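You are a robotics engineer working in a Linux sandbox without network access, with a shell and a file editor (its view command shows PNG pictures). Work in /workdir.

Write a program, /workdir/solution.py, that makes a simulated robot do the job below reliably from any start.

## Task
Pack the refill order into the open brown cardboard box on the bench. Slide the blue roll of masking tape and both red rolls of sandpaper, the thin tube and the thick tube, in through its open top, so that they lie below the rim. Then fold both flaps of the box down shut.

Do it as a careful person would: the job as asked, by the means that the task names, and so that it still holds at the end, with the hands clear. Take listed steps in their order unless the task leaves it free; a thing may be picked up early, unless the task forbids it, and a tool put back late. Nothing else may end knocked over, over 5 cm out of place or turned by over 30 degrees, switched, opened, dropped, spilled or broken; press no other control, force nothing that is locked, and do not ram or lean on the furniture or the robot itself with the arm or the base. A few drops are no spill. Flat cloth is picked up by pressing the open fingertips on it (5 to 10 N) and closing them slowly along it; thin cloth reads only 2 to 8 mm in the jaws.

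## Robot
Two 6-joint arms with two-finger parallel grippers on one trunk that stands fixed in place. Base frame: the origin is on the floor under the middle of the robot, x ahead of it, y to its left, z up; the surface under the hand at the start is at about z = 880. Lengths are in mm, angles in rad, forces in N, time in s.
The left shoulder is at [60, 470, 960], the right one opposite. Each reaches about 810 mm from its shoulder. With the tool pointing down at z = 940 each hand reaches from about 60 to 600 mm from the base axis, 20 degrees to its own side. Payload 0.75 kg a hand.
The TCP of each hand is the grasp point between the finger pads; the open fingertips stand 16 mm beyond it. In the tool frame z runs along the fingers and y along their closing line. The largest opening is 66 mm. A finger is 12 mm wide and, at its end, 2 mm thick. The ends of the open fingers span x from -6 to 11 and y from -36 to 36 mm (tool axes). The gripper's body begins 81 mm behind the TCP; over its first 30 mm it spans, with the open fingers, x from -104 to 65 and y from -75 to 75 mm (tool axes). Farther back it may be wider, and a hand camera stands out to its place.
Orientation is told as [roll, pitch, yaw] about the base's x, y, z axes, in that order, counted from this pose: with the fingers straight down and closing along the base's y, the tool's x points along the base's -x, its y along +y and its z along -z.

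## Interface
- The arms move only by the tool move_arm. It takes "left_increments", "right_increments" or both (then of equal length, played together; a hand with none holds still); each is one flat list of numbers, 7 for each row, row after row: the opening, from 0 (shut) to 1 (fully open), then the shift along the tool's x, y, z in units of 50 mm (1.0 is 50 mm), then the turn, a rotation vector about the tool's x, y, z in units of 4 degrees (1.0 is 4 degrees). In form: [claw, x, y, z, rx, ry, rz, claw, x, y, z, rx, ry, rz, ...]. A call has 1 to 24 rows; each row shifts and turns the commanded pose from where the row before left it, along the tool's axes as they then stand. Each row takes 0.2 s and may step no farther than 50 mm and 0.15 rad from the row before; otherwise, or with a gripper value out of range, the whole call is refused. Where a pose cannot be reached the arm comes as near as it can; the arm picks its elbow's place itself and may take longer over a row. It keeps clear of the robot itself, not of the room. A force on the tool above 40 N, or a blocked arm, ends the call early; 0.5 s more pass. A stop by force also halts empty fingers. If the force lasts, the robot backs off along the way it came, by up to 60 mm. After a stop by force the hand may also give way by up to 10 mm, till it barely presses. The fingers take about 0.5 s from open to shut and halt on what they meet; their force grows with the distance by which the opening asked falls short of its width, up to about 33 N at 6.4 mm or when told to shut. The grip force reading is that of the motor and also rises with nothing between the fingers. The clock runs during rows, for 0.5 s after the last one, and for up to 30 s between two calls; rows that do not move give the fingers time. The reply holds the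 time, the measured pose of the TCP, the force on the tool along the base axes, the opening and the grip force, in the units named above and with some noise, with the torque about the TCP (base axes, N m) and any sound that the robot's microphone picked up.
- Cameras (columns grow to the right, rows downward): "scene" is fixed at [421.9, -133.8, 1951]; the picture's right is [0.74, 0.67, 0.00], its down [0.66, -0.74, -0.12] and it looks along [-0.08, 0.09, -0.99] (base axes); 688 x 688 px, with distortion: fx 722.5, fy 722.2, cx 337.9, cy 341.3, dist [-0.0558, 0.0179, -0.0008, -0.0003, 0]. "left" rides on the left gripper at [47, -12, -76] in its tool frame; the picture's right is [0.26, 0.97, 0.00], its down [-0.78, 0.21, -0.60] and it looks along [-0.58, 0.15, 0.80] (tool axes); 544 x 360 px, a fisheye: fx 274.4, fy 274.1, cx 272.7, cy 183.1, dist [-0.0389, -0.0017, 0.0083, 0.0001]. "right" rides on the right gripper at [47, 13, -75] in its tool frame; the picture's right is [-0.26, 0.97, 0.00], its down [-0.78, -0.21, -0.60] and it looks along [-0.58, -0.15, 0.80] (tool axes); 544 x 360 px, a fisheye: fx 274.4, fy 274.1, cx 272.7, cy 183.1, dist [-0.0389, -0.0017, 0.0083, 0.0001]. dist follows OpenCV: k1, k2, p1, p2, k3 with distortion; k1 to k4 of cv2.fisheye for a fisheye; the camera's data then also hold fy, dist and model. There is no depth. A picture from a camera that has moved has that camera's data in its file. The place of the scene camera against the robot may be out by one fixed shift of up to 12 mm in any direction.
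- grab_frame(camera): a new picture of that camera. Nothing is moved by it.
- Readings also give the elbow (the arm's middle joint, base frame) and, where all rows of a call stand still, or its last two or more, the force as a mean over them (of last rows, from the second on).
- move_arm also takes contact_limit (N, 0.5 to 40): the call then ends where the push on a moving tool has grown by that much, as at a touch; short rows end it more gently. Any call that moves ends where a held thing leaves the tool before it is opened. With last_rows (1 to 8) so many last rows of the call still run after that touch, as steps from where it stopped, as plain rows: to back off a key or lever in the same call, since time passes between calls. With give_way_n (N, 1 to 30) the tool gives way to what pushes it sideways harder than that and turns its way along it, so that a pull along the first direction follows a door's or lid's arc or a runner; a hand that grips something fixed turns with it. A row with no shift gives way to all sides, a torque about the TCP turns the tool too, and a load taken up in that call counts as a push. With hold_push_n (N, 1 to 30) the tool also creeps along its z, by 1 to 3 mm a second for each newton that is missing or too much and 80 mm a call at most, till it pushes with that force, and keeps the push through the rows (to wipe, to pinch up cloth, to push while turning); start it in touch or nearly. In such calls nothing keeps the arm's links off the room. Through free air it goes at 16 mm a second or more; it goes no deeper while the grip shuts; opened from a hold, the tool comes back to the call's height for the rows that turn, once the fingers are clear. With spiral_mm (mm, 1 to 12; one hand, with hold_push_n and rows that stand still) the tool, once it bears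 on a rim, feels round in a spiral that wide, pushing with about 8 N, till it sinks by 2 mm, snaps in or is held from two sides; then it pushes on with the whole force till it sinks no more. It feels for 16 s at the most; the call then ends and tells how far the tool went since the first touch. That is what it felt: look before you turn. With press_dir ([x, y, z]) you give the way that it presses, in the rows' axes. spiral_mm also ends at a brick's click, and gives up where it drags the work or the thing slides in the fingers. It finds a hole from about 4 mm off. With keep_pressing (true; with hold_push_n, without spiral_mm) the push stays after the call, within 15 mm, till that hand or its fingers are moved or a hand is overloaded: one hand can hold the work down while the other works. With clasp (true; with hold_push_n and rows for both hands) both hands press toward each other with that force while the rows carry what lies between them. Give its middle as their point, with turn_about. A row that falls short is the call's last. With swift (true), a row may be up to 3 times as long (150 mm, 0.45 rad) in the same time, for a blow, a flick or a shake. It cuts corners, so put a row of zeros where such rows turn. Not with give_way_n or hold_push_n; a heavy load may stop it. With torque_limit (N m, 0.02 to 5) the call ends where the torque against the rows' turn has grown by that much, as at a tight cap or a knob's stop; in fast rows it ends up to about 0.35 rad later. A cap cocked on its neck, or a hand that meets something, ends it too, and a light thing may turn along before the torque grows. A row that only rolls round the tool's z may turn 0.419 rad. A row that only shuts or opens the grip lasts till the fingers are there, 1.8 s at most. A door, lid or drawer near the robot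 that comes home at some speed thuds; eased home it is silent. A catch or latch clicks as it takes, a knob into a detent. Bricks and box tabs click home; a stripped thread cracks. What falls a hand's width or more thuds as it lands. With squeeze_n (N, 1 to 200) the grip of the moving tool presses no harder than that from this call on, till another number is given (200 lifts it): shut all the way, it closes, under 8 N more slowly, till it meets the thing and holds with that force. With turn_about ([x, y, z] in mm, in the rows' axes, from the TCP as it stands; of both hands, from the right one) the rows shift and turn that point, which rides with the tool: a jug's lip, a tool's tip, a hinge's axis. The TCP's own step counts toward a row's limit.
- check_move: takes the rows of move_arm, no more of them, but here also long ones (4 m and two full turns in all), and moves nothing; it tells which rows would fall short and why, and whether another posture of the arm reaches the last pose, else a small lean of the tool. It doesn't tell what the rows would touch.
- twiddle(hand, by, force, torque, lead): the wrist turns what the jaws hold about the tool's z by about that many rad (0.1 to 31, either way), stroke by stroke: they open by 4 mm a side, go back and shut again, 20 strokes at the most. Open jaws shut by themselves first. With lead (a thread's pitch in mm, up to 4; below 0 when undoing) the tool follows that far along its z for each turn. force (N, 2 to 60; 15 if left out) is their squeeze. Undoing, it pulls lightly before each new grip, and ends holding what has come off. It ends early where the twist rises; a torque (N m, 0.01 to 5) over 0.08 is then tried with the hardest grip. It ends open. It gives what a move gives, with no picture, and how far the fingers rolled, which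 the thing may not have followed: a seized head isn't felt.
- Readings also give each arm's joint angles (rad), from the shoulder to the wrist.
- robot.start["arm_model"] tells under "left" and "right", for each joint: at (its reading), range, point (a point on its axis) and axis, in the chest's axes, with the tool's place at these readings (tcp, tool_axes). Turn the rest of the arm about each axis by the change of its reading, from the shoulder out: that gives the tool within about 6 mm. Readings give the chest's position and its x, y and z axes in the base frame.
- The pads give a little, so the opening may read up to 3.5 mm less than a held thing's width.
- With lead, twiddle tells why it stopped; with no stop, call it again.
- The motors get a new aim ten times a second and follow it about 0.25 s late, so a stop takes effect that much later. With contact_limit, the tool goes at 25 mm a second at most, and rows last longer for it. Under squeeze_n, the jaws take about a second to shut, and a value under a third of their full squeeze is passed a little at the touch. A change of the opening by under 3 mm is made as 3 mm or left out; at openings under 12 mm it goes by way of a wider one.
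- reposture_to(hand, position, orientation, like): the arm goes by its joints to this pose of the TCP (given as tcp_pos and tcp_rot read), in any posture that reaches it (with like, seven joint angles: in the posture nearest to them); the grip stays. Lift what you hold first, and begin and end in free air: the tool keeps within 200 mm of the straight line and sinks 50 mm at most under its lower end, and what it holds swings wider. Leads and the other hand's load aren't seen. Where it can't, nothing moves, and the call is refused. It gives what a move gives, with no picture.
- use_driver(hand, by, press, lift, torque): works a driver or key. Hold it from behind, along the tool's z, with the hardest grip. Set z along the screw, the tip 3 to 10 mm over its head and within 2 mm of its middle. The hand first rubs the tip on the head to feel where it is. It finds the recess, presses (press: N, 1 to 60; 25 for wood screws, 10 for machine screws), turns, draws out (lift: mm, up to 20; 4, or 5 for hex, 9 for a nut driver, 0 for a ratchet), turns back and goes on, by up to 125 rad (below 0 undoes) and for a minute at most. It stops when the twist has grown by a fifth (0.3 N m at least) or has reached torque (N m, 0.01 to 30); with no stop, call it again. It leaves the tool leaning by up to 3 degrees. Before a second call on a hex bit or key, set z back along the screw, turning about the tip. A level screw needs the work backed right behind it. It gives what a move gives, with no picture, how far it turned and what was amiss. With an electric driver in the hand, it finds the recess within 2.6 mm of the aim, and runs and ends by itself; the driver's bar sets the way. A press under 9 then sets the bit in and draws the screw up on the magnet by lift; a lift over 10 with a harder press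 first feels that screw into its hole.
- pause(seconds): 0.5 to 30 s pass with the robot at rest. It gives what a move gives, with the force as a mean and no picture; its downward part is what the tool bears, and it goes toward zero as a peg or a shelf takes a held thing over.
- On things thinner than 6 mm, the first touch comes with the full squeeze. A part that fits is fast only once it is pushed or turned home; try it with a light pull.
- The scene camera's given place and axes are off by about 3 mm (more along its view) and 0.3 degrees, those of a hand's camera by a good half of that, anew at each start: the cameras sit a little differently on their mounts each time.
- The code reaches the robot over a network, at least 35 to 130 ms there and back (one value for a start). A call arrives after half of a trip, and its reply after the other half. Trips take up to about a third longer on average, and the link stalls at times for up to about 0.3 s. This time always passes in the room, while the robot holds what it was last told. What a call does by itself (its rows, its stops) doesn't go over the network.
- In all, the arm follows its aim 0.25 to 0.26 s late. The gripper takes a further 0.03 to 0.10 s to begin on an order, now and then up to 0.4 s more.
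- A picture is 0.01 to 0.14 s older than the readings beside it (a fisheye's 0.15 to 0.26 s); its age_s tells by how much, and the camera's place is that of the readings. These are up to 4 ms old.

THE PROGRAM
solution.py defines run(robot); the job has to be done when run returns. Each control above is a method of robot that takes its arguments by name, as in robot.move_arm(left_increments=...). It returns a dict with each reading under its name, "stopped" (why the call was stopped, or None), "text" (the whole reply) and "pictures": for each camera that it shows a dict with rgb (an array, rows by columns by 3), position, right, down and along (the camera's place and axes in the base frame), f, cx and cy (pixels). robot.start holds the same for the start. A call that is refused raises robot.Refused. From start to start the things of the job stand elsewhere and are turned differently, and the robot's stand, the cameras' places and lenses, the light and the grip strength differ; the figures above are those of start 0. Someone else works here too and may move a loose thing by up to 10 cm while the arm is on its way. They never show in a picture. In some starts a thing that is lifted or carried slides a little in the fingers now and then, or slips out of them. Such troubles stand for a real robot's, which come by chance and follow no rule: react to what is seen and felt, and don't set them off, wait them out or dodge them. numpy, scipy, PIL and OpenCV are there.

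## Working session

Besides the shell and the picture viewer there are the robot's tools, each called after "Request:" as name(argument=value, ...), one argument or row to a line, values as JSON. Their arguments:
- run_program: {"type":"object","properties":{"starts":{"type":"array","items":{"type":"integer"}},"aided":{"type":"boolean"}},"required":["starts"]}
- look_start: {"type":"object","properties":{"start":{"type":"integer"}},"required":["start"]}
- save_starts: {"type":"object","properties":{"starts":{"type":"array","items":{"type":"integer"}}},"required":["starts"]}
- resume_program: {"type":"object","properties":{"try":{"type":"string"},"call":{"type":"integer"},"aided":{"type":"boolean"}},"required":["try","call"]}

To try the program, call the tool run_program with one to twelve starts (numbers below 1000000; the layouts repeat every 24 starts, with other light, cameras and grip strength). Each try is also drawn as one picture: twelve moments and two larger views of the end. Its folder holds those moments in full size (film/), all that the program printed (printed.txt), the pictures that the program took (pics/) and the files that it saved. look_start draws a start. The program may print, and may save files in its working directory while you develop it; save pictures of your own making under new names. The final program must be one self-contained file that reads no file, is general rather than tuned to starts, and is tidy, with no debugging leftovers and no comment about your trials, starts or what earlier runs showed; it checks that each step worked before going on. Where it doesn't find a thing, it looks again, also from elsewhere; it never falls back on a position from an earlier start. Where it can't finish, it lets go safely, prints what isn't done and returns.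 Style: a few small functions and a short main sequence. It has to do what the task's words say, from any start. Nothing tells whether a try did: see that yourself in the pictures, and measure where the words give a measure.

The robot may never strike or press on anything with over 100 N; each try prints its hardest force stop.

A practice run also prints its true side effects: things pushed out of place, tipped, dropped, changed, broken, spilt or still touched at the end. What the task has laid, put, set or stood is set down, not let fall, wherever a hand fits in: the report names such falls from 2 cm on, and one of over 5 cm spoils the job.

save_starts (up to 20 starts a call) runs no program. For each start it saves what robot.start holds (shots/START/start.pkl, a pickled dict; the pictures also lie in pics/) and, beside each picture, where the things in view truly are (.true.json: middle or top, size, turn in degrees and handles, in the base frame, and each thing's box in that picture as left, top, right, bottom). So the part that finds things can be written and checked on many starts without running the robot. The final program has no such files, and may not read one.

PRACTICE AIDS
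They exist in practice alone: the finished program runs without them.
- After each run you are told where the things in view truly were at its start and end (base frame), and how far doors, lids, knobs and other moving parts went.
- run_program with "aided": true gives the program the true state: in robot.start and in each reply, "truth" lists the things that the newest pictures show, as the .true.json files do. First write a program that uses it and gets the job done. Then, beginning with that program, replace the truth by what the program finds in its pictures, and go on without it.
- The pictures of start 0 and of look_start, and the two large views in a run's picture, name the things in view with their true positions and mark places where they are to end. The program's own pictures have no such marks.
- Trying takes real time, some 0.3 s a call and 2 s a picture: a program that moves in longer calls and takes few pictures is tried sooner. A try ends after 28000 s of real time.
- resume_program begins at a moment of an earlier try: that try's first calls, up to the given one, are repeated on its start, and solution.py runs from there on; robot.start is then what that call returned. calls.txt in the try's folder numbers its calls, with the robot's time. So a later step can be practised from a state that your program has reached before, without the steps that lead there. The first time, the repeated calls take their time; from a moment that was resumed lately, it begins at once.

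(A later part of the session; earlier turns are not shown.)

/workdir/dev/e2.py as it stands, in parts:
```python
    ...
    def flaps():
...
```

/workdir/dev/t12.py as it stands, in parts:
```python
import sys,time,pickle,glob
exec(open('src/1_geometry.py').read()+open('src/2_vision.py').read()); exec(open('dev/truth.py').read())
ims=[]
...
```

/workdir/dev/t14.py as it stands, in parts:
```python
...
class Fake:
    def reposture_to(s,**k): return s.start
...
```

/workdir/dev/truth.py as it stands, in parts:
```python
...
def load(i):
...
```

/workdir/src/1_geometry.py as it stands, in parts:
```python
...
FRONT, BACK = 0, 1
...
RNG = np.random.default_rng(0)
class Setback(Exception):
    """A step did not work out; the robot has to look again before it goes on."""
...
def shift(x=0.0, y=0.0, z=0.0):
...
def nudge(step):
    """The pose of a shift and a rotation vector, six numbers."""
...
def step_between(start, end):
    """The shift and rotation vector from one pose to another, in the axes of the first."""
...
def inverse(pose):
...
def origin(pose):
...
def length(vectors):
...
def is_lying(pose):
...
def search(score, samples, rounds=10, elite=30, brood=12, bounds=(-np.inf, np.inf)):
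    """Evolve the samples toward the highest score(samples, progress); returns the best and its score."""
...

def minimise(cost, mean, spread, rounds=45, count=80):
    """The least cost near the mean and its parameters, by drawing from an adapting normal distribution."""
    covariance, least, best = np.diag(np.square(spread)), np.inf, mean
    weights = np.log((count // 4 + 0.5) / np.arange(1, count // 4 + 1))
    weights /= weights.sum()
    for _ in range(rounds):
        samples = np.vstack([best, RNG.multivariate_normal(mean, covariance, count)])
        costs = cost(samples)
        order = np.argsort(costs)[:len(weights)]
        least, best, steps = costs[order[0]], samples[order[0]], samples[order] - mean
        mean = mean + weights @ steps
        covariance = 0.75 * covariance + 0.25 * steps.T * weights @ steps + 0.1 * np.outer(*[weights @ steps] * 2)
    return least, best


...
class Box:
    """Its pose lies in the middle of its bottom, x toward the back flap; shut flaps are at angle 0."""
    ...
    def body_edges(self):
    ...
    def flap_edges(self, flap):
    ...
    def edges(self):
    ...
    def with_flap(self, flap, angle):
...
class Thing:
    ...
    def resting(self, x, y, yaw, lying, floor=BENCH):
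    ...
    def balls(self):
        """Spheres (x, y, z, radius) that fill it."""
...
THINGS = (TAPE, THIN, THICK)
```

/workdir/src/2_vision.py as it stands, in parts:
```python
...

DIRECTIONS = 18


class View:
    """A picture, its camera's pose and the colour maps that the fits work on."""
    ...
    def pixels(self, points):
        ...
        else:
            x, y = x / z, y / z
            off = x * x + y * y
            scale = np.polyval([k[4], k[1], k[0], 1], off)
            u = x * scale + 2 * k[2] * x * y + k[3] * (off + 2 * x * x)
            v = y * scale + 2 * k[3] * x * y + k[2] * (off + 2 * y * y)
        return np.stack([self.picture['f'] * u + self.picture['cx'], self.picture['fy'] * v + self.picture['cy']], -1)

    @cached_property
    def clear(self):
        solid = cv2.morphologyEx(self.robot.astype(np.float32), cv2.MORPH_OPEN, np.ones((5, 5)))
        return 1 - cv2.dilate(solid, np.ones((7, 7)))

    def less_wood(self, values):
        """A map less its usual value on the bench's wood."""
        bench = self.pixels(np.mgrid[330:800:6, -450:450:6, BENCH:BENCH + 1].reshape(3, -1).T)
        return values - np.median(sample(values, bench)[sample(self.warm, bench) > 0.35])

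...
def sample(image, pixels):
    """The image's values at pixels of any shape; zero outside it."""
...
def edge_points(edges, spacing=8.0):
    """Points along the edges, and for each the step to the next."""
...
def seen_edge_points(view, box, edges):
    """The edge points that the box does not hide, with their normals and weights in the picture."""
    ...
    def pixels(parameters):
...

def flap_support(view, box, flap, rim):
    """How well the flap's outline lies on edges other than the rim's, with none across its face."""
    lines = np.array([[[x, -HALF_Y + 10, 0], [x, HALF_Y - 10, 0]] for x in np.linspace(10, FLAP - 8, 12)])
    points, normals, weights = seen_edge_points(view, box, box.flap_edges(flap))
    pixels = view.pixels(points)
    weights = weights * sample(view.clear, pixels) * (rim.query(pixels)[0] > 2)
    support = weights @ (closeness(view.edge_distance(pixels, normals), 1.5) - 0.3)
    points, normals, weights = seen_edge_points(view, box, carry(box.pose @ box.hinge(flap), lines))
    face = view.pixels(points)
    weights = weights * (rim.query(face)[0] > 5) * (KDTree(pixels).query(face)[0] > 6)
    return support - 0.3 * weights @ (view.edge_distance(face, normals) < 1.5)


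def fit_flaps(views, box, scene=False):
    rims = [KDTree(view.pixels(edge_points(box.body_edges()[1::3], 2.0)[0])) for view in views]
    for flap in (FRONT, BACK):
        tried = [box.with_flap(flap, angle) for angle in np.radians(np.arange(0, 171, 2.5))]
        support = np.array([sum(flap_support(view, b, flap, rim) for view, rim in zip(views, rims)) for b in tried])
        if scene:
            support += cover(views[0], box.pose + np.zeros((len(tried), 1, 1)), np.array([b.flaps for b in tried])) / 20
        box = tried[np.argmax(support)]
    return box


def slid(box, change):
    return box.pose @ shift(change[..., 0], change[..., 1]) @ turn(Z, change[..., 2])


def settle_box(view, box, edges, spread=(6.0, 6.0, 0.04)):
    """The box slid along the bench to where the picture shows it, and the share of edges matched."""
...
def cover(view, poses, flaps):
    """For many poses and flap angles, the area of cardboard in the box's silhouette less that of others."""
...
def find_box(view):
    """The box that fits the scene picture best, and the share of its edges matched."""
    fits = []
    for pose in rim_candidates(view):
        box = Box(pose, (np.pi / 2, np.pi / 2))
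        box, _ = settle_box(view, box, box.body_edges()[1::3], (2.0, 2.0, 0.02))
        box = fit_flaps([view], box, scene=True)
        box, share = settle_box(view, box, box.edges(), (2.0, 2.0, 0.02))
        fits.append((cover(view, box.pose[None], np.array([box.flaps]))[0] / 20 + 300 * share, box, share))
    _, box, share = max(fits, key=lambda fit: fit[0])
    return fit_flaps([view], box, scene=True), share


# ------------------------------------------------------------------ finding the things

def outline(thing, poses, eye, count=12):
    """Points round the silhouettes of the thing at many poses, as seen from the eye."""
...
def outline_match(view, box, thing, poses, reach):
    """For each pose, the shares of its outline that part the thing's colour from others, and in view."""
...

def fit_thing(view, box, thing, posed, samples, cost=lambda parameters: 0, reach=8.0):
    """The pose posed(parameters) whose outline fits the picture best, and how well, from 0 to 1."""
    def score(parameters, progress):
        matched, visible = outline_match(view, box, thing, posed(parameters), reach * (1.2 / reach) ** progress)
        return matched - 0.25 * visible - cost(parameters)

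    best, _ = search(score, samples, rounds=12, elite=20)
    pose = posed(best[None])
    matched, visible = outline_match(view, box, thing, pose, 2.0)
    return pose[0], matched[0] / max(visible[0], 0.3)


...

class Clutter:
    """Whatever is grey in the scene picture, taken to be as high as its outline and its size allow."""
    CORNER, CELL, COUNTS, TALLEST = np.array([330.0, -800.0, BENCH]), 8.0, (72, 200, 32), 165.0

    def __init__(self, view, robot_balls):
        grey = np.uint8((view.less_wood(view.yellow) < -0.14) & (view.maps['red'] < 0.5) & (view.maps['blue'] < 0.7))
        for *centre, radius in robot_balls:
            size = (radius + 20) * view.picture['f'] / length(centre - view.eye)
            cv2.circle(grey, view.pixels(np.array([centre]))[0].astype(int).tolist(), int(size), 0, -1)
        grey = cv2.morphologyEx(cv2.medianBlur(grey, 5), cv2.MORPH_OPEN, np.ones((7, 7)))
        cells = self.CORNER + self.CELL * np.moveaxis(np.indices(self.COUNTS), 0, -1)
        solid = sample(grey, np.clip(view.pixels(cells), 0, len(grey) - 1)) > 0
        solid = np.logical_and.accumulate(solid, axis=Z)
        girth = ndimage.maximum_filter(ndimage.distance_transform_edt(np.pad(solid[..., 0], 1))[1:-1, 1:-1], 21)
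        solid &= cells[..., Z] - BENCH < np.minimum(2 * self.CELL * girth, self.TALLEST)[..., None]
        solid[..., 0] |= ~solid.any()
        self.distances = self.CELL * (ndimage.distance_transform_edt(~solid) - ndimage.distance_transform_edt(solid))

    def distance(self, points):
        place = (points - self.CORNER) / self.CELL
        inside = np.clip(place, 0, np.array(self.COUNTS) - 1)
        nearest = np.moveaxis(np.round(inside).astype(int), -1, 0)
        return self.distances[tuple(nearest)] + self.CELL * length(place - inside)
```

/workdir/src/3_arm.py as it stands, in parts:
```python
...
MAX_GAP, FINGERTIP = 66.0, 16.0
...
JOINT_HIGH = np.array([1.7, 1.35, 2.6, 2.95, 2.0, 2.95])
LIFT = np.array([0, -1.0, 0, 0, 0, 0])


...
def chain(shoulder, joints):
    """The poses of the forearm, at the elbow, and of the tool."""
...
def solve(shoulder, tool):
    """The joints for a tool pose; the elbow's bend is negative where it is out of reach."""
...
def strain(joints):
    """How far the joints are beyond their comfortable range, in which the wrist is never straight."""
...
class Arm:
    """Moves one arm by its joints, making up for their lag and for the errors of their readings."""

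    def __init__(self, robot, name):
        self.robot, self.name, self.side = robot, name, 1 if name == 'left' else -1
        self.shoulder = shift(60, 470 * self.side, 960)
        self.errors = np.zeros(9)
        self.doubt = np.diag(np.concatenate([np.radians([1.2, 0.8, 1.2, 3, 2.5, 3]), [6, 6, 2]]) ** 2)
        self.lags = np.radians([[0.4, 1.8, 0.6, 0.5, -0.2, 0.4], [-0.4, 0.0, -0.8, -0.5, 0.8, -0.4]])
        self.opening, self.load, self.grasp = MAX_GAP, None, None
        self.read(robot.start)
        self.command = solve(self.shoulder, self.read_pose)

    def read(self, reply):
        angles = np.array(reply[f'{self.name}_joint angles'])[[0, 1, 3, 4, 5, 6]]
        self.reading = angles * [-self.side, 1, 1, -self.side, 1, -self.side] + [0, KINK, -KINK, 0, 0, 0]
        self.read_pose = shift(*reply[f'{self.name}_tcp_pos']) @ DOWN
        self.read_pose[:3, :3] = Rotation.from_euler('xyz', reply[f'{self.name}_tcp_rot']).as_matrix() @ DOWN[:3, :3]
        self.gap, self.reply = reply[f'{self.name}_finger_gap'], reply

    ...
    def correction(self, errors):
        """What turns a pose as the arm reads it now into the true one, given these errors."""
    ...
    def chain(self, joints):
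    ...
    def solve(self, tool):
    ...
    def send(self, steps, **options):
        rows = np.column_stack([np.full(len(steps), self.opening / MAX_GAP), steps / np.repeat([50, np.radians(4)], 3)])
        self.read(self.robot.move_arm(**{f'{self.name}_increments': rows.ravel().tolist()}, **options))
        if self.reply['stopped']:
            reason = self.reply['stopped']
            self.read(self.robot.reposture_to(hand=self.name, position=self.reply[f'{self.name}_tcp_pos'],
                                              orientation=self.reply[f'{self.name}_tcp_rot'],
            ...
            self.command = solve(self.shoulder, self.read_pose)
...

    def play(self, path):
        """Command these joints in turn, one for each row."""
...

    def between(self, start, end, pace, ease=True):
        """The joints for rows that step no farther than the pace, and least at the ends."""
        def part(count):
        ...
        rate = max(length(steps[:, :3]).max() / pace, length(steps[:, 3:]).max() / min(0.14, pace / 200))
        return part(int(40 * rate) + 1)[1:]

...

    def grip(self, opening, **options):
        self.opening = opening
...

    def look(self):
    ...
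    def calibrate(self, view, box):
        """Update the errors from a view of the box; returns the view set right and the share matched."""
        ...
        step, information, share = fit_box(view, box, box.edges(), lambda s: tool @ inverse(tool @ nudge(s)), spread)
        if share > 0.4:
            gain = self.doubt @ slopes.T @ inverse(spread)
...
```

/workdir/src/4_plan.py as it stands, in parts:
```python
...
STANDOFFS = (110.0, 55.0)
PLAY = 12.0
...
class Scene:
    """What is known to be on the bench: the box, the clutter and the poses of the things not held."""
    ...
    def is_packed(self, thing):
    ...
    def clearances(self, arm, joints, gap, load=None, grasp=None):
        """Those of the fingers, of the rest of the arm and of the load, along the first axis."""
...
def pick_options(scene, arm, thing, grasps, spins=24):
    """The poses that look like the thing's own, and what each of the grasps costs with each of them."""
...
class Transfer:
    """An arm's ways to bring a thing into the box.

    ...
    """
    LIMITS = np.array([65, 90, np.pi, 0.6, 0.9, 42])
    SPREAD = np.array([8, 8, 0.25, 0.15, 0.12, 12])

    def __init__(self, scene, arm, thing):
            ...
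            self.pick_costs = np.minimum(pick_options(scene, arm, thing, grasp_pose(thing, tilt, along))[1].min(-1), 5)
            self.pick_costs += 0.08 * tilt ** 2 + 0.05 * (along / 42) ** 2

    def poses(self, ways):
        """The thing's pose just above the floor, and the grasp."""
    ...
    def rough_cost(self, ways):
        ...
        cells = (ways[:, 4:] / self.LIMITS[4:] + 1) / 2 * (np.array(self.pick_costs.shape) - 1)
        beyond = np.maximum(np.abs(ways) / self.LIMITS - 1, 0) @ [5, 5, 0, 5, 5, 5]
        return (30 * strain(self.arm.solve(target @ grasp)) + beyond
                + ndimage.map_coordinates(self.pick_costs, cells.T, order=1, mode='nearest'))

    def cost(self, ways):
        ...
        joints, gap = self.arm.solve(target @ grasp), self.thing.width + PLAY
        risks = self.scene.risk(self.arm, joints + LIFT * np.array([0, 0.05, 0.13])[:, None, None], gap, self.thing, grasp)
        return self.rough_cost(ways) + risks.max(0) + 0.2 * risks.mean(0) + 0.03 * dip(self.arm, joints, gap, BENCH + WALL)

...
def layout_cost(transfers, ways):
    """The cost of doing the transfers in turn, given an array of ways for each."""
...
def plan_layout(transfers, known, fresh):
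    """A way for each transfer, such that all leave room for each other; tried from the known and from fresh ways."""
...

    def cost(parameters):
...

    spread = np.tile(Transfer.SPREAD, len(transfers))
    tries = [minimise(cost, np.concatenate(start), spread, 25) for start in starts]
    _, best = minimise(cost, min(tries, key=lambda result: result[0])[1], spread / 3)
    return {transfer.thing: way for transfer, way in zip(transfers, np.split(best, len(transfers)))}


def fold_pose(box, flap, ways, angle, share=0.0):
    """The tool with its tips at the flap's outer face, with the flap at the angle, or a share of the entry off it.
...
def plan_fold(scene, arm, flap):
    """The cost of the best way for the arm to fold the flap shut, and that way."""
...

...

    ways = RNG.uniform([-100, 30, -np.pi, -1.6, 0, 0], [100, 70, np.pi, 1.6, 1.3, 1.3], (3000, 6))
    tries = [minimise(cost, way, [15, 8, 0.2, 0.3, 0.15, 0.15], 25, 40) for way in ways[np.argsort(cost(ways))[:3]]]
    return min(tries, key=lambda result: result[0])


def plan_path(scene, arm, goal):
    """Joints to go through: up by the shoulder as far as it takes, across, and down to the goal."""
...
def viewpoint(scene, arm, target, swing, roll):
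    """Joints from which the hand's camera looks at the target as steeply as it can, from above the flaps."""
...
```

```bash
cd /workdir && python - <<'EOF'
def sub(p, old, new):
    s=open(p).read(); assert s.count(old)==1,(p,old,s.count(old)); open(p,'w').write(s.replace(old,new))
g='src/1_geometry.py'; v='src/2_vision.py'; a='src/3_arm.py'; p='src/4_plan.py'
sub(g,"def minimise(cost, mean, spread, rounds=45, count=80):","def minimise(cost, mean, spread, bounds, rounds=45, count=80):")
sub(g,"samples = np.vstack([best, RNG.multivariate_normal(mean, covariance, count)])","samples = np.clip(np.vstack([best, RNG.multivariate_normal(mean, covariance, count)]), *bounds)")
sub(p,"""    ways = RNG.uniform([-100, 30, -np.pi, -1.6, 0, 0], [100, 70, np.pi, 1.6, 1.3, 1.3], (3000, 6))
    tries = [minimise(cost, way, [15, 8, 0.2, 0.3, 0.15, 0.15], 25, 40) for way in ways[np.argsort(cost(ways))[:3]]]
""","""    bounds = [-100, 30, -np.pi, -1.6, 0, 0], [100, 70, np.pi, 1.6, 1.5, 1.0]
    ways = RNG.uniform(*bounds, (3000, 6))
    tries = [minimise(cost, way, [15, 8, 0.2, 0.3, 0.15, 0.15], bounds, 25, 40) for way in ways[np.argsort(cost(ways))[:3]]]
""")
sub(p,"""        beyond = np.maximum(np.abs(ways) / self.LIMITS - 1, 0) @ [5, 5, 0, 5, 5, 5]
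        return (30 * strain(self.arm.solve(target @ grasp)) + beyond
                + ndimage.map_coordinates(self.pick_costs, cells.T, order=1, mode='nearest'))
""","""        return 30 * strain(self.arm.solve(target @ grasp)) + ndimage.map_coordinates(self.pick_costs, cells.T, order=1)
""")
sub(p,"LIMITS = np.array([65, 90, np.pi, 0.6, 0.9, 42])","LIMITS = np.array([70, 95, 4.0, 0.6, 0.9, 42])")
sub(p,"""    spread = np.tile(Transfer.SPREAD, len(transfers))
    tries = [minimise(cost, np.concatenate(start), spread, 25) for start in starts]
    _, best = minimise(cost, min(tries, key=lambda result: result[0])[1], spread / 3)
""","""    spread, limits = np.tile([Transfer.SPREAD, Transfer.LIMITS], len(transfers))
    tries = [minimise(cost, np.concatenate(start), spread, (-limits, limits), 30) for start in starts]
    _, best = minimise(cost, min(tries, key=lambda result: result[0])[1], spread / 3, (-limits, limits))
""")
sub(p,"np.array([0, 0.05, 0.13])[:, None, None], gap","np.array([0, 0.06, 0.13, 0.22])[:, None, None], gap")
sub(p,"0.08 * tilt ** 2 + 0.05 * (along / 42) ** 2","0.08 * tilt ** 2 + 0.05 * (along / 42) ** 2 * (not thing.is_ring)")

# arm
sub(a,"LIFT = np.array([0, -1.0, 0, 0, 0, 0])\n","JOINT_PLAY = np.array([0.003, 0.003, 0.005, 0.012, 0.009, 0.015])\nLIFT = np.array([0, -1.0, 0, 0, 0, 0])\nPARK = np.array([0, -0.2, 1.45, 0, 1.85, 0])\n")
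sub(a,"""        self.doubt = np.diag(np.concatenate([np.radians([1.2, 0.8, 1.2, 3, 2.5, 3]), [6, 6, 2]]) ** 2)
""","""        self.doubt = self.FIRST_DOUBT
""")
sub(a,'''the errors of their readings."""
''','''the errors of their readings."""
    FIRST_DOUBT = np.diag(np.concatenate([np.radians([1.2, 0.8, 1.2, 3, 2.5, 3]), [6, 6, 2]]) ** 2)
''')
sub(a,"""        self.read(robot.start)
        self.command = solve(self.shoulder, self.read_pose)
""","""        self.read(robot.start)
        self.anchor()

    def anchor(self):
        \"\"\"Command the arm to where it stands, so that its command is known.\"\"\"
        position, orientation, angles = (self.reply[f'{self.name}_{key}'] for key in ('tcp_pos', 'tcp_rot', 'joint angles'))
        self.command = solve(self.shoulder, self.read_pose)
        self.read(self.robot.reposture_to(hand=self.name, position=position, orientation=orientation, like=angles))
""")
s=open(a).read()
i=s.index("        if self.reply['stopped']:"); j=s.index("    def play")
s=s[:i]+"""        if reason := self.reply['stopped']:
            self.anchor()
            raise Setback(f'the {self.name} arm stopped: {reason}')

"""+s[j:]
i=s.index("        return part(int(40 * rate) + 1)[1:]"); j=s.index("    def grip")
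s=s[:i]+'''        return part(int(40 * rate + 0.99))[1:]

    def go(self, goals, pace=40.0):
        """Go through these joints; each joint's command leads by the lag it last had on that way."""
        path, here, lag, ways = self.command[None], self.reading, self.reading - self.command, {}
        for goal in np.atleast_2d(goals) - self.errors[:6]:
            start, here = here, np.where(np.abs(goal - here) > JOINT_PLAY, goal, here)
            for joint in np.flatnonzero(here != start):
                ways[joint] = int(here[joint] > start[joint])
                lag[joint] = self.lags[ways[joint], joint]
            path = np.vstack([path, self.between(path[-1], start - lag, 45.0, ease=False),
                              self.between(start - lag, here - lag, pace)])
        self.play(path[1:])
        for joint, way in ways.items():
            self.lags[way, joint] += np.clip(self.reading[joint] - self.command[joint] - lag[joint], -0.012, 0.012)

    def reach(self, tool, pace=20.0, within=2.5):
        """Go to the tool pose and correct the rest; returns by how much it is still missed."""
        for _ in range(3):
            self.go(self.solve(tool), pace)
            miss = length(origin(self.pose) - origin(tool))
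            if miss < within:
                break
        return miss

'''+s[j:]
s=s.replace("if share > 0.4:","if share > FAIR_SHARE:")
open(a,'w').write(s)

# vision
sub(v,"DIRECTIONS = 18\n","DIRECTIONS = 18\nFAIR_SHARE = 0.33\n")
sub(v,"""    @cached_property
    def clear(self):""","""    def blank(self, thing, pose):
        \"\"\"Leave the thing's silhouette out of all further fits.\"\"\"
        corners = np.round(self.pixels(outline(thing, pose[None], self.eye))).astype(np.int32)
        mask = cv2.dilate(cv2.fillPoly(np.zeros(self.robot.shape, np.uint8), corners, 1), np.ones((7, 7))) > 0
        self.robot |= mask
        self.maps[thing.colour][mask] = 0

    @cached_property
    def clear(self):""")
s=open(v).read()
i=s.index("def fit_flaps"); j=s.index("def slid")
s=s[:i]+'''def fit_flaps(views, box):
    """The box with the flap angles that suit these views, of which the first is the scene camera's."""
    for flap in (FRONT, BACK):
        others = edge_points(np.concatenate([box.body_edges()[1::3], box.flap_edges(1 - flap)[1:2]]), 2.0)[0]
        taken = [KDTree(view.pixels(others)) for view in views]
        tried = [box.with_flap(flap, angle) for angle in np.radians(np.arange(0, 171, 2.5))]
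        support = cover(views[0], box.pose + np.zeros((len(tried), 1, 1)), np.array([b.flaps for b in tried])) / 20
        support += [sum(flap_support(view, b, flap, tree) for view, tree in zip(views, taken)) for b in tried]
        box = tried[np.argmax(support)]
    return box


'''+s[j:]
s=s.replace("fit_flaps([view], box, scene=True)","fit_flaps([view], box)")
s=s.replace('''def flap_support(view, box, flap, rim):
    """How well the flap's outline lies on edges other than the rim's, with none across its face."""''','''def flap_support(view, box, flap, taken):
    """How well the flap's outline lies on edges other than those taken, with none across its face."""''').replace("rim.query","taken.query")
i=s.index("def fit_thing"); j=s.index("class Clutter")
s=s[:i]+'''def fit_thing(view, box, thing, posed, samples, reach, cost=lambda parameters: 0):
    """The pose posed(parameters) that fits the picture best, with the shares of its outline matched and in view."""
    def score(parameters, progress):
        matched, visible = outline_match(view, box, thing, posed(parameters), reach * (1.2 / reach) ** progress)
        return matched - 0.25 * visible - cost(parameters)

    pose = posed(search(score, samples, rounds=12, elite=20)[0][None])
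    return pose[0], *np.ravel(outline_match(view, box, thing, pose, 2.0))


def refit_thing(view, box, thing, pose, frame, spread):
    """The thing's pose in a close view, within the spread along and about a frame's axes; None if not there."""
    samples = RNG.normal(size=(1500, 6))
    pose, matched, visible = fit_thing(view, box, thing, lambda s: frame @ nudge(s * spread) @ inverse(frame) @ pose,
                                       samples, 10.0, lambda s: 0.004 * np.sum(s ** 2, 1))
    return pose if matched > max(0.5 * visible, 0.12) else None


def spot_thing(view, box, thing):
    """The best fit of the thing at rest on the bench or in the box, upright or lying, and the share matched."""
    grid = np.mgrid[270:850:4, -750:750:4].reshape(2, -1).T
    fits = [(None, 0)]
    for lying in (False, True):
        places = origin(thing.resting(*grid.T, 0.0, lying))
        spots = grid[sample(view.maps[thing.colour], view.pixels(places)) > 0.8]
        if len(spots) >= 5:
            spread = thing.radius if thing.is_ring else 5.0
            samples = np.column_stack([RNG.choice(spots, 4000) + RNG.uniform(-spread, spread, (4000, 2)),
                                       RNG.uniform(0, np.pi, 4000)])
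            fits.append(fit_thing(view, box, thing, lambda p: thing.resting(*p.T, lying), samples, 3.0)[:2])
    return max(fits, key=lambda fit: fit[1])


def find_things(views, box, things):
    """The poses of those of the things that the views show; the plainest is taken first and blanked out."""
    fits = {(thing, view): spot_thing(view, box, thing) for thing in things for view in views}
    places = {}
    while fits:
        (thing, _), (pose, matched) = max(fits.items(), key=lambda fit: fit[1][1])
        if matched < 0.2:
            break
        places[thing] = pose
        for view in views:
            view.blank(thing, pose)
        fits = {(other, view): spot_thing(view, box, other) if other.colour == thing.colour else fit
                for (other, view), fit in fits.items() if other is not thing}
    return places


'''+s[j:]
s=s.replace('''# ------------------------------------------------------------------ finding the things
''','''def track_box(view, box):
    """The box where it was, unless the scene picture shows it clearly better elsewhere."""
    _, share = settle_box(view, box, box.edges(), (2.0, 2.0, 0.01))
    for spread in ((12.0, 12.0, 0.06), (45.0, 45.0, 0.12)):
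        other, other_share = settle_box(view, box, box.edges(), spread)
        if other_share > share + 0.05:
            return track_box(view, other)
    return box, share


# ------------------------------------------------------------------ finding the things
''')
open(v,'w').write(s)
EOF
cat > src/5_job.py <<'EOF'
# ------------------------------------------------------------------ the job

ATTEMPTS = 5
SHUT = np.radians(4)


class Job:
    def __init__(self, robot):
        self.robot = robot
        self.arms = [Arm(robot, 'left'), Arm(robot, 'right')]
        self.scene, self.ways, self.sources = None, {}, {}

    def travel(self, arm, joints):
        arm.go(plan_path(self.scene, arm, joints) if self.scene else joints)

    def scene_view(self):
        view = View(self.robot.grab_frame(camera='scene')['pictures']['scene'])
        for arm in self.arms:
            if arm.load:
                view.blank(arm.load, arm.pose @ inverse(arm.grasp))
        return view

    def hand_view(self, arm):
        """A view from the hand, which also tells how its load sits in the fingers."""
        view = arm.look()
        if arm.load:
            held = refit_thing(view, self.scene.box, arm.load, arm.pose @ inverse(arm.grasp), arm.pose,
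                               [6, 2, 6, 0.04, 0.15, 0.04])
            if held is not None:
                arm.grasp = inverse(held) @ arm.pose
            view.blank(arm.load, arm.pose @ inverse(arm.grasp))
        return view

    def survey(self):
        """Find the box, its flaps and the things, from the scene camera and from both hands."""
        for arm in self.arms:
            self.travel(arm, PARK)
        views = [self.scene_view()]
        box, share = track_box(views[0], self.scene.box) if self.scene else (None, 0)
        if share < FAIR_SHARE:
            box, share = find_box(views[0])
        if share < FAIR_SHARE:
            raise Setback('the box is not in sight')
        robot_balls = np.vstack([balls for arm in self.arms for balls in arm.balls(arm.joints, MAX_GAP)])
        self.scene = Scene(fit_flaps(views, box), Clutter(views[0], robot_balls), self.scene.places if self.scene else {})
        for arm in self.arms:
            arm.doubt = arm.doubt + 0.05 * arm.FIRST_DOUBT
            for swing in (0.6, -0.6):
                self.travel(arm, viewpoint(self.scene, arm, origin(box.pose) + [0, 0, 70], swing, 2 * swing))
                view = self.hand_view(arm)
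                if arm.calibrate(view, self.scene.box) > FAIR_SHARE:
                    views.append(view)
            self.travel(arm, PARK)
        self.scene.box = fit_flaps(views, self.scene.box)
        if min(self.scene.box.flaps) > 1:
            loose = [thing for thing in THINGS if all(arm.load is not thing for arm in self.arms)]
            self.scene.places = find_things(views, self.scene.box, loose)

    def arm_for(self, thing):
        if holding := [arm for arm in self.arms if arm.load is thing]:
            return holding[0]
        return min(self.arms, key=lambda arm: length(origin(self.scene.places[thing]) - origin(arm.shoulder)))

    def plan(self, thing, fresh):
        """The thing's place in the box, with room left for those still to come, and its grasp."""
        rest = [other for other in self.scene.places if other is not thing and not self.scene.is_packed(other)]
        transfers = [Transfer(self.scene, self.arm_for(t), t) for t in [thing] + sorted(rest, key=THINGS.index)]
        self.ways = plan_layout(transfers, self.ways, fresh)
        return transfers[0].poses(self.ways[thing])

    def pick(self, arm, thing, grasp):
        sources, costs = pick_options(self.scene, arm, thing, grasp, 72)
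        source = sources[np.argmin(costs)]
        arm.grip(thing.opening)
        self.travel(arm, arm.solve(source @ grasp @ shift(z=-STANDOFFS[0])))
        for back in (*STANDOFFS[1:], 0):
            source = refit_thing(arm.look(), self.scene.box, thing, source, shift(*origin(source)),
                                 [9, 9, 3, 0, 0, 0.12 * is_lying(source)])
            if source is None:
                raise Setback(f'{thing.name} is no longer where it was')
            if arm.reach(source @ grasp @ shift(z=-back)) > 9:
                raise Setback(f'the hand does not get to {thing.name}')
        arm.grip(0, squeeze_n=thing.squeeze)
        if abs(arm.gap - thing.width) > 7:
            arm.grip(thing.opening)
            raise Setback(f'the fingers missed {thing.name}')
        arm.load, arm.grasp = thing, shift() @ inverse(source) @ arm.pose
        self.sources[thing] = source
        del self.scene.places[thing]
        arm.go(arm.joints + 0.1 * LIFT, pace=15)

    def check_box(self):
        box, _ = track_box(self.scene_view(), self.scene.box)
        if box is not self.scene.box:
            raise Setback('the box has moved')

    def set_down(self, arm, target):
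        thing, joints = arm.load, arm.solve(target @ arm.grasp)
        self.travel(arm, joints + 0.24 * LIFT)
        for lift in (0.18, 0.11, 0.05, 0.0, 0.0):
            arm.go(joints + lift * LIFT, pace=14)
            if arm.joints[1] < joints[1] - lift - 0.017:
                raise Setback(f'something is in the way of {thing.name}')
        arm.load, self.scene.places[thing] = None, arm.pose @ inverse(arm.grasp)
        arm.grip(thing.width + PLAY)
        arm.go(arm.joints + 0.22 * LIFT, pace=20)

    def pack(self, thing):
        if all(arm.load is not thing for arm in self.arms):
            if thing not in self.scene.places:
                raise Setback(f'{thing.name} is not in sight')
            self.pick(self.arm_for(thing), thing, self.plan(thing, fresh=5)[1])
        arm = self.arm_for(thing)
        target, grasp = self.plan(thing, fresh=0)
        self.travel(arm, arm.solve(target @ grasp) + 0.32 * LIFT)
        arm.calibrate(self.hand_view(arm), self.scene.box)
        target, _ = self.plan(thing, fresh=0)
        self.check_box()
        self.set_down(arm, target)

    def fold(self, flap):
        box = self.scene.box
        (_, way), arm = min(((plan_fold(self.scene, arm, flap), arm) for arm in self.arms), key=lambda plan: plan[0][0])
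        arm.grip(0)
        entry = arm.solve(fold_pose(box, flap, way, box.flaps[flap], 1.0))
        self.travel(arm, entry + 0.16 * LIFT)
        self.check_box()
        arm.go([entry + 0.08 * LIFT, entry], pace=15)
        for angles in (np.arange(box.flaps[flap], 0.35, -0.12), np.arange(0.3, -0.07, -0.06)):
            arm.go(arm.solve(fold_pose(box, flap, way, angles)))
        arm.reach(fold_pose(box, flap, way, -0.06), pace=5, within=4)
        arm.go(arm.joints + 0.12 * LIFT, pace=15)

    def next_step(self):
        """The first step that is not done, as its name, its method and its argument; None at the end."""
        steps = [(f'pack {thing.name}', self.pack, thing) for thing in THINGS if not self.scene.is_packed(thing)]
        return steps + [(f'fold the {name} flap', self.fold, flap) for flap, name in ((FRONT, 'front'), (BACK, 'back'))
                        if self.scene.box.flaps[flap] > SHUT]


def run(robot):
    job, tried = Job(robot), []
    while len(tried) < 12:
        try:
            job.survey()
            steps = job.next_step()
            if not steps:
                print('Done.')
                return
            name, action, argument = steps[0]
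            tried.append(name)
            action(argument)
        except Setback as setback:
            print(setback)
            tried.append('setback')
            for arm in job.arms:
                if arm.load and arm.gap < arm.load.width - 8:
                    arm.load = None
EOF
cat > dev/debug.py <<'EOF'


# ---- development hooks
import pickle, time, traceback, os
np.set_printoptions(suppress=True, linewidth=220, precision=1)
LOG = open('log.txt', 'w'); DUMP = []; STATE = {'n': 0, 'truth': {}, 'time': 0, 'job': None}
def log(*a): print('%6.1f' % STATE['time'], *a, file=LOG, flush=True)
def say(p): return None if p is None else f'{origin(p)} axis {np.round(p[:3, 2] * 100)}'
class Spy:
    def __init__(s, r): s.r = r; s.start = r.start; s.Refused = r.Refused
    def __getattr__(s, name):
        def call(**k):
            r = getattr(s.r, name)(**k)
            STATE['time'] = r.get('time', STATE['time'])
            extra = [l for l in r['text'].split('\n') if l and not l.startswith(('left_', 'right_', 'chest', 'time'))]
            if name != 'grab_frame' and extra: log('  text', name, ' | '.join(extra)[:300])
            if name == 'grab_frame':
                STATE['n'] += 1
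                for t in r.get('truth') or []:
                    n = t['name']
                    if n == 'sanding sleeve': n = ['thin', 'thick'][int(t['size'][0]) // 33]
                    if n in ('thin', 'thick', 'masking tape', 'packing box') or 'flap' in n:
                        v = t['now'] if 'flap' in n else (t['centre'], t['yaw'], t['tilt'])
                        if STATE['truth'].get(n) != v: log('  TRUE', n, v)
                        STATE['truth'][n] = v
            return r
        return call
def wrap(owner, name, after):
    f = owner[name] if isinstance(owner, dict) else getattr(owner, name)
    def g(*a, **k):
        t0 = time.process_time(); r = f(*a, **k); after(r, time.process_time() - t0, *a, **k); return r
    owner.__setitem__(name, g) if isinstance(owner, dict) else setattr(owner, name, g)
def before(owner, name):
    f = getattr(owner, name)
    def g(s, *a, **k):
        log('==', name, *[getattr(x, 'name', x if np.ndim(x) == 0 else '') for x in a]); STATE['job'] = s; return f(s, *a, **k)
    setattr(owner, name, g)
for n in ('survey', 'pack', 'pick', 'set_down', 'fold'): before(Job, n)
def new_view(r, dt, v, *a):
    v.n = STATE['n']; v.canvas = np.ascontiguousarray(v.picture['rgb'][..., ::-1]).copy(); os.makedirs('o', exist_ok=True); save(v)
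def save(v): cv2.imwrite(f'o/{v.n:02d}.jpg', v.canvas)
def draw_box(v, box):
    for p in v.pixels(seen_edge_points(v, box, box.edges())[0]):
        if np.abs(p).max() < 2000: cv2.circle(v.canvas, (int(round(p[0])), int(round(p[1]))), 1, (0, 255, 0), -1)
    save(v)
def draw_thing(v, thing, pose, colour=(0, 255, 255)):
    if pose is not None: cv2.polylines(v.canvas, np.round(v.pixels(outline(thing, pose[None], v.eye))).astype(np.int32), True, colour)
    save(v)
wrap(View, '__init__', new_view)
def went(r, dt, a, goals, pace=0):
    q = np.atleast_2d(goals)[-1]
    log('  go', a.name[0], origin(a.pose).round(), 'err', origin(a.pose) - origin(a.chain(q)[1]), 'dq', np.degrees(a.joints - q), 'lag', np.degrees(a.reading - a.command), 'F', a.reply[a.name + '_ft_force'], 'gap', a.gap)
wrap(Arm, 'go', went)
wrap(Arm, 'grip', lambda r, dt, a, o, **k: log('  grip', a.name[0], o, a.gap, a.reply[a.name + '_grip_force']))
def calibrated(r, dt, a, v, box):
    log('  cal', a.name[0], f'pic {v.n} share {r:.2f}', np.degrees(a.errors[:6]), a.errors[6:], 'left over', origin(v.pose) - origin(a.correction(a.errors) @ shift(*v.picture['position']))); draw_box(v, box)
wrap(Arm, 'calibrate', calibrated)
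G = globals()
def boxed(r, dt, v, *a): log('  box', f'pic {v.n}', origin(r[0].pose), '%.1f' % np.degrees(np.arctan2(*r[0].pose[1::-1, 0])), np.degrees(r[0].flaps), '%.2f %.1fs' % (r[1], dt)); draw_box(v, r[0])
wrap(G, 'find_box', boxed); wrap(G, 'track_box', boxed)
def flapped(r, dt, views, box):
    if len(views) > 1: log('  flaps', np.degrees(box.flaps), '->', np.degrees(r.flaps), len(views), '%.1fs' % dt); DUMP.append(('flaps', [(v.picture, v.pose) for v in views], box.pose, box.flaps, dict(STATE['truth'])))
wrap(G, 'fit_flaps', flapped)
def fitted(r, dt, v, box, thing, *a): STATE['fit'] = r; STATE.setdefault('fits', []).append((v.n, thing.name[4:9], round(float(r[1]), 2)))
wrap(G, 'fit_thing', fitted)
def refitted(r, dt, v, box, thing, pose, frame, spread):
    f = STATE['fit']; s = step_between(frame, f[0] @ inverse(pose) @ frame)
    log('  refit', f'pic {v.n}', thing.name[4:9], say(f[0]), 'by', s[:3], np.degrees(s[3:]), 'matched %.2f of %.2f' % f[1:], 'OK' if r is not None else 'NONE')
    draw_thing(v, thing, pose, (255, 0, 255)); draw_thing(v, thing, f[0]); DUMP.append(('refit', v.picture, v.pose, box.pose, box.flaps, THINGS.index(thing), pose, frame, spread)); STATE['fits'] = []
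wrap(G, 'refit_thing', refitted)
def found(r, dt, views, box, things):
    best = {}
    for n, t, m in STATE.pop('fits', []): best[t, n] = max(m, best.get((t, n), 0))
    for t in things: log('  found', t.name[4:9], say(r.get(t)), [best.get((t.name[4:9], v.n)) for v in views], '%.1fs' % dt)
    for v in views:
        for t, p in r.items(): draw_thing(v, t, p)
wrap(G, 'find_things', found)
def planned(r, dt, transfers, known, fresh):
    tr = transfers[0]; sc, a, th = tr.scene, tr.arm, tr.thing; w = r[th]; target, g = tr.poses(w); q = a.solve(target @ g)
    c = np.min([replace(sc, places={}).clearances(a, q + LIFT * l, th.width + PLAY, th, g) for l in np.linspace(0, .25, 12)], 0)
    c2 = replace(sc, box=Box(shift(z=-500), (0., 0.))).clearances(a, q, th.width + PLAY, th, g).min()
    log('  plan', th.name[4:9], a.name[0], '%.2f' % layout_cost(transfers, [r[t.thing][None] for t in transfers])[0], 'at', w[:2], np.degrees(w[2:5]), w[5].round(), 'walls', c.round(), 'things %.0f' % c2, 'strain %.2f' % strain(q), 'pickcost %.2f' % tr.rough_cost(w[None])[0], '%.1fs' % dt)
wrap(G, 'plan_layout', planned)
wrap(G, 'plan_fold', lambda r, dt, sc, a, f: log('  foldplan', a.name[0], '%.2f' % r[0], r[1][:2], np.degrees(r[1][2:])))
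_run, _print = run, print
def print(*a, **k):
    _print(*a, **k)
    if 'file' not in k: log('PRINT', *a)
def run(robot):
    try: _run(Spy(robot))
    except Exception: log(traceback.format_exc()); raise
    finally: log('cpu', time.process_time()); pickle.dump(DUMP, open('dump.pkl', 'wb'))
EOF
cat > dev/mk.sh <<'EOF'
#!/bin/bash
cd /workdir
python - "$1" <<'PY'
import sys,glob
s='\n\n'.join(open(f).read().rstrip('\n')+'\n' for f in sorted(glob.glob('src/*.py')))
if sys.argv[1]=='debug': s+=open('dev/debug.py').read()
open('solution.py','w').write(s); compile(s,'solution.py','exec')
PY
EOF
chmod +x dev/mk.sh; dev/mk.sh debug; wc -l solution.py; python -m pyflakes solution.py 2>/dev/null | head
```

```text
1241 solution.py
```

Request:
run_program(
  starts=[0],
  aided=true,
)

```text
start 0: the program ran to its end; ended at 611 s after 228 calls; force stops 2, the hardest at 40 N; side effects: none; picture: runs/008_start0/film.png
truly, at the start (base frame, mm): sanding sleeve middle [440.0, -247.0, 893.0], turned 0.0 degrees; packing box inside top [470.0, 20.0, 884.0], turned -90.0 degrees; sanding sleeve middle [546.0, -224.0, 937.0], turned -3.0 degrees; masking tape middle [424.0, 251.0, 892.0], turned -93.0 degrees; packing box front flap middle [348.0, 20.0, 1028.0], turned to 115.0 degrees (shut 0.0, open 200.0); packing box back flap middle [569.0, 20.0, 1032.0], turned to 88.0 degrees (shut 0.0, open 200.0); grimy cabinet lock middle [359.0, 540.0, 890.0], turned -88.0 degrees; ultrasonic bath start button middle [477.0, 510.0, 916.0], slid to -0.0 (shut 0.0, open 4.0); grimy cabinet lock middle [429.0, 540.0, 890.0], turned -90.0 degrees; packing box middle [470.0, 20.0, 930.0], turned -90.0 degrees; tarnished brass finger plate middle [355.0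, 740.0, 886.0], turned -94.0 degrees; polisher mop middle [595.0, 731.0, 1050.0], turned to -0.0 degrees (shut 0.0, open 360.0)
truly, at the end (base frame, mm): sanding sleeve middle [440.0, -247.0, 893.0], turned 0.0 degrees; packing box inside top [470.0, 20.0, 884.0], turned -90.0 degrees; sanding sleeve middle [546.0, -224.0, 937.0], turned -3.0 degrees; masking tape middle [436.0, 80.0, 896.0], turned 156.0 degrees; packing box front flap middle [348.0, 20.0, 1028.0], turned to 115.0 degrees (shut 0.0, open 200.0); packing box back flap middle [569.0, 20.0, 1032.0], turned to 88.0 degrees (shut 0.0, open 200.0); paper drawer middle [487.0, -383.0, 745.0], slid to 0.0 (shut 0.0, open 357.0); grimy cabinet lock middle [359.0, 540.0, 890.0], turned -88.0 degrees; packing box middle [470.0, 20.0, 930.0], turned -90.0 degrees; grimy cabinet lock middle [429.0, 540.0, 890.0], turned -90.0 degrees; ultrasonic bath start button middle [477.0, 510.0, 916.0], slid to -0.0 (shut 0.0, open 4.0); walnut coaster middle [787.0, -224.0, 893.0], turned -82.0 degrees; walnut coaster middle [787.0, -221.0, 884.0], turned -96.0 degrees; walnut coaster middle [788.0, -221.0, 902.0], turned -82.0 degrees; shop scale tare button middle [481.0, -630.0, 944.0], slid to -0.0 (shut 0.0, open 2.0); shop scale middle [625.0, -570.0, 1090.0], turned -90.0 degrees
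truly, parts that move: packing box front flap turns from 0 (shut) to 200 (open) degrees: 115 at the start, 115 to 115 on the way, 115 at the end; packing box back flap turns from 0 (shut) to 200 (open) degrees: 88 at the start, 88 to 88 on the way, 88 at the end; ultrasonic bath start button slides from 0 (shut) to 4 (open) mm: -0 at the start, -0 to -0 on the way, -0 at the end; polisher mop turns from 0 (shut) to 360 (open) degrees: -0 at the start, -0 to -0 on the way, -0 at the end; foam drawer slides from 0 (shut) to 357 (open) mm: 0 at the start, 0 to 0 on the way, 0 at the end; shop scale tare button slides from 0 (shut) to 2 (open) mm: -0 at the start, -0 to -0 on the way, -0 at the end; paper drawer slides from 0 (shut) to 357 (open) mm: 0 at the start, 0 to 0 on the way, 0 at the end
the fingers missed the thin sandpaper tube
the fingers missed the thin sandpaper tube
the hand does not get to the thin sandpaper tube
the fingers missed the thin sandpaper tube
the right arm stopped: stopped in row 1 (right hand): the force on the tool passed its limit at 40 N (the readings are from after the stop); the commanded pose is now the measured one
the right arm stopped: stopped in row 2 (right hand): the force on the tool passed its limit at 40 N (the readings are from after the stop); the commanded pose is now the measured one
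```

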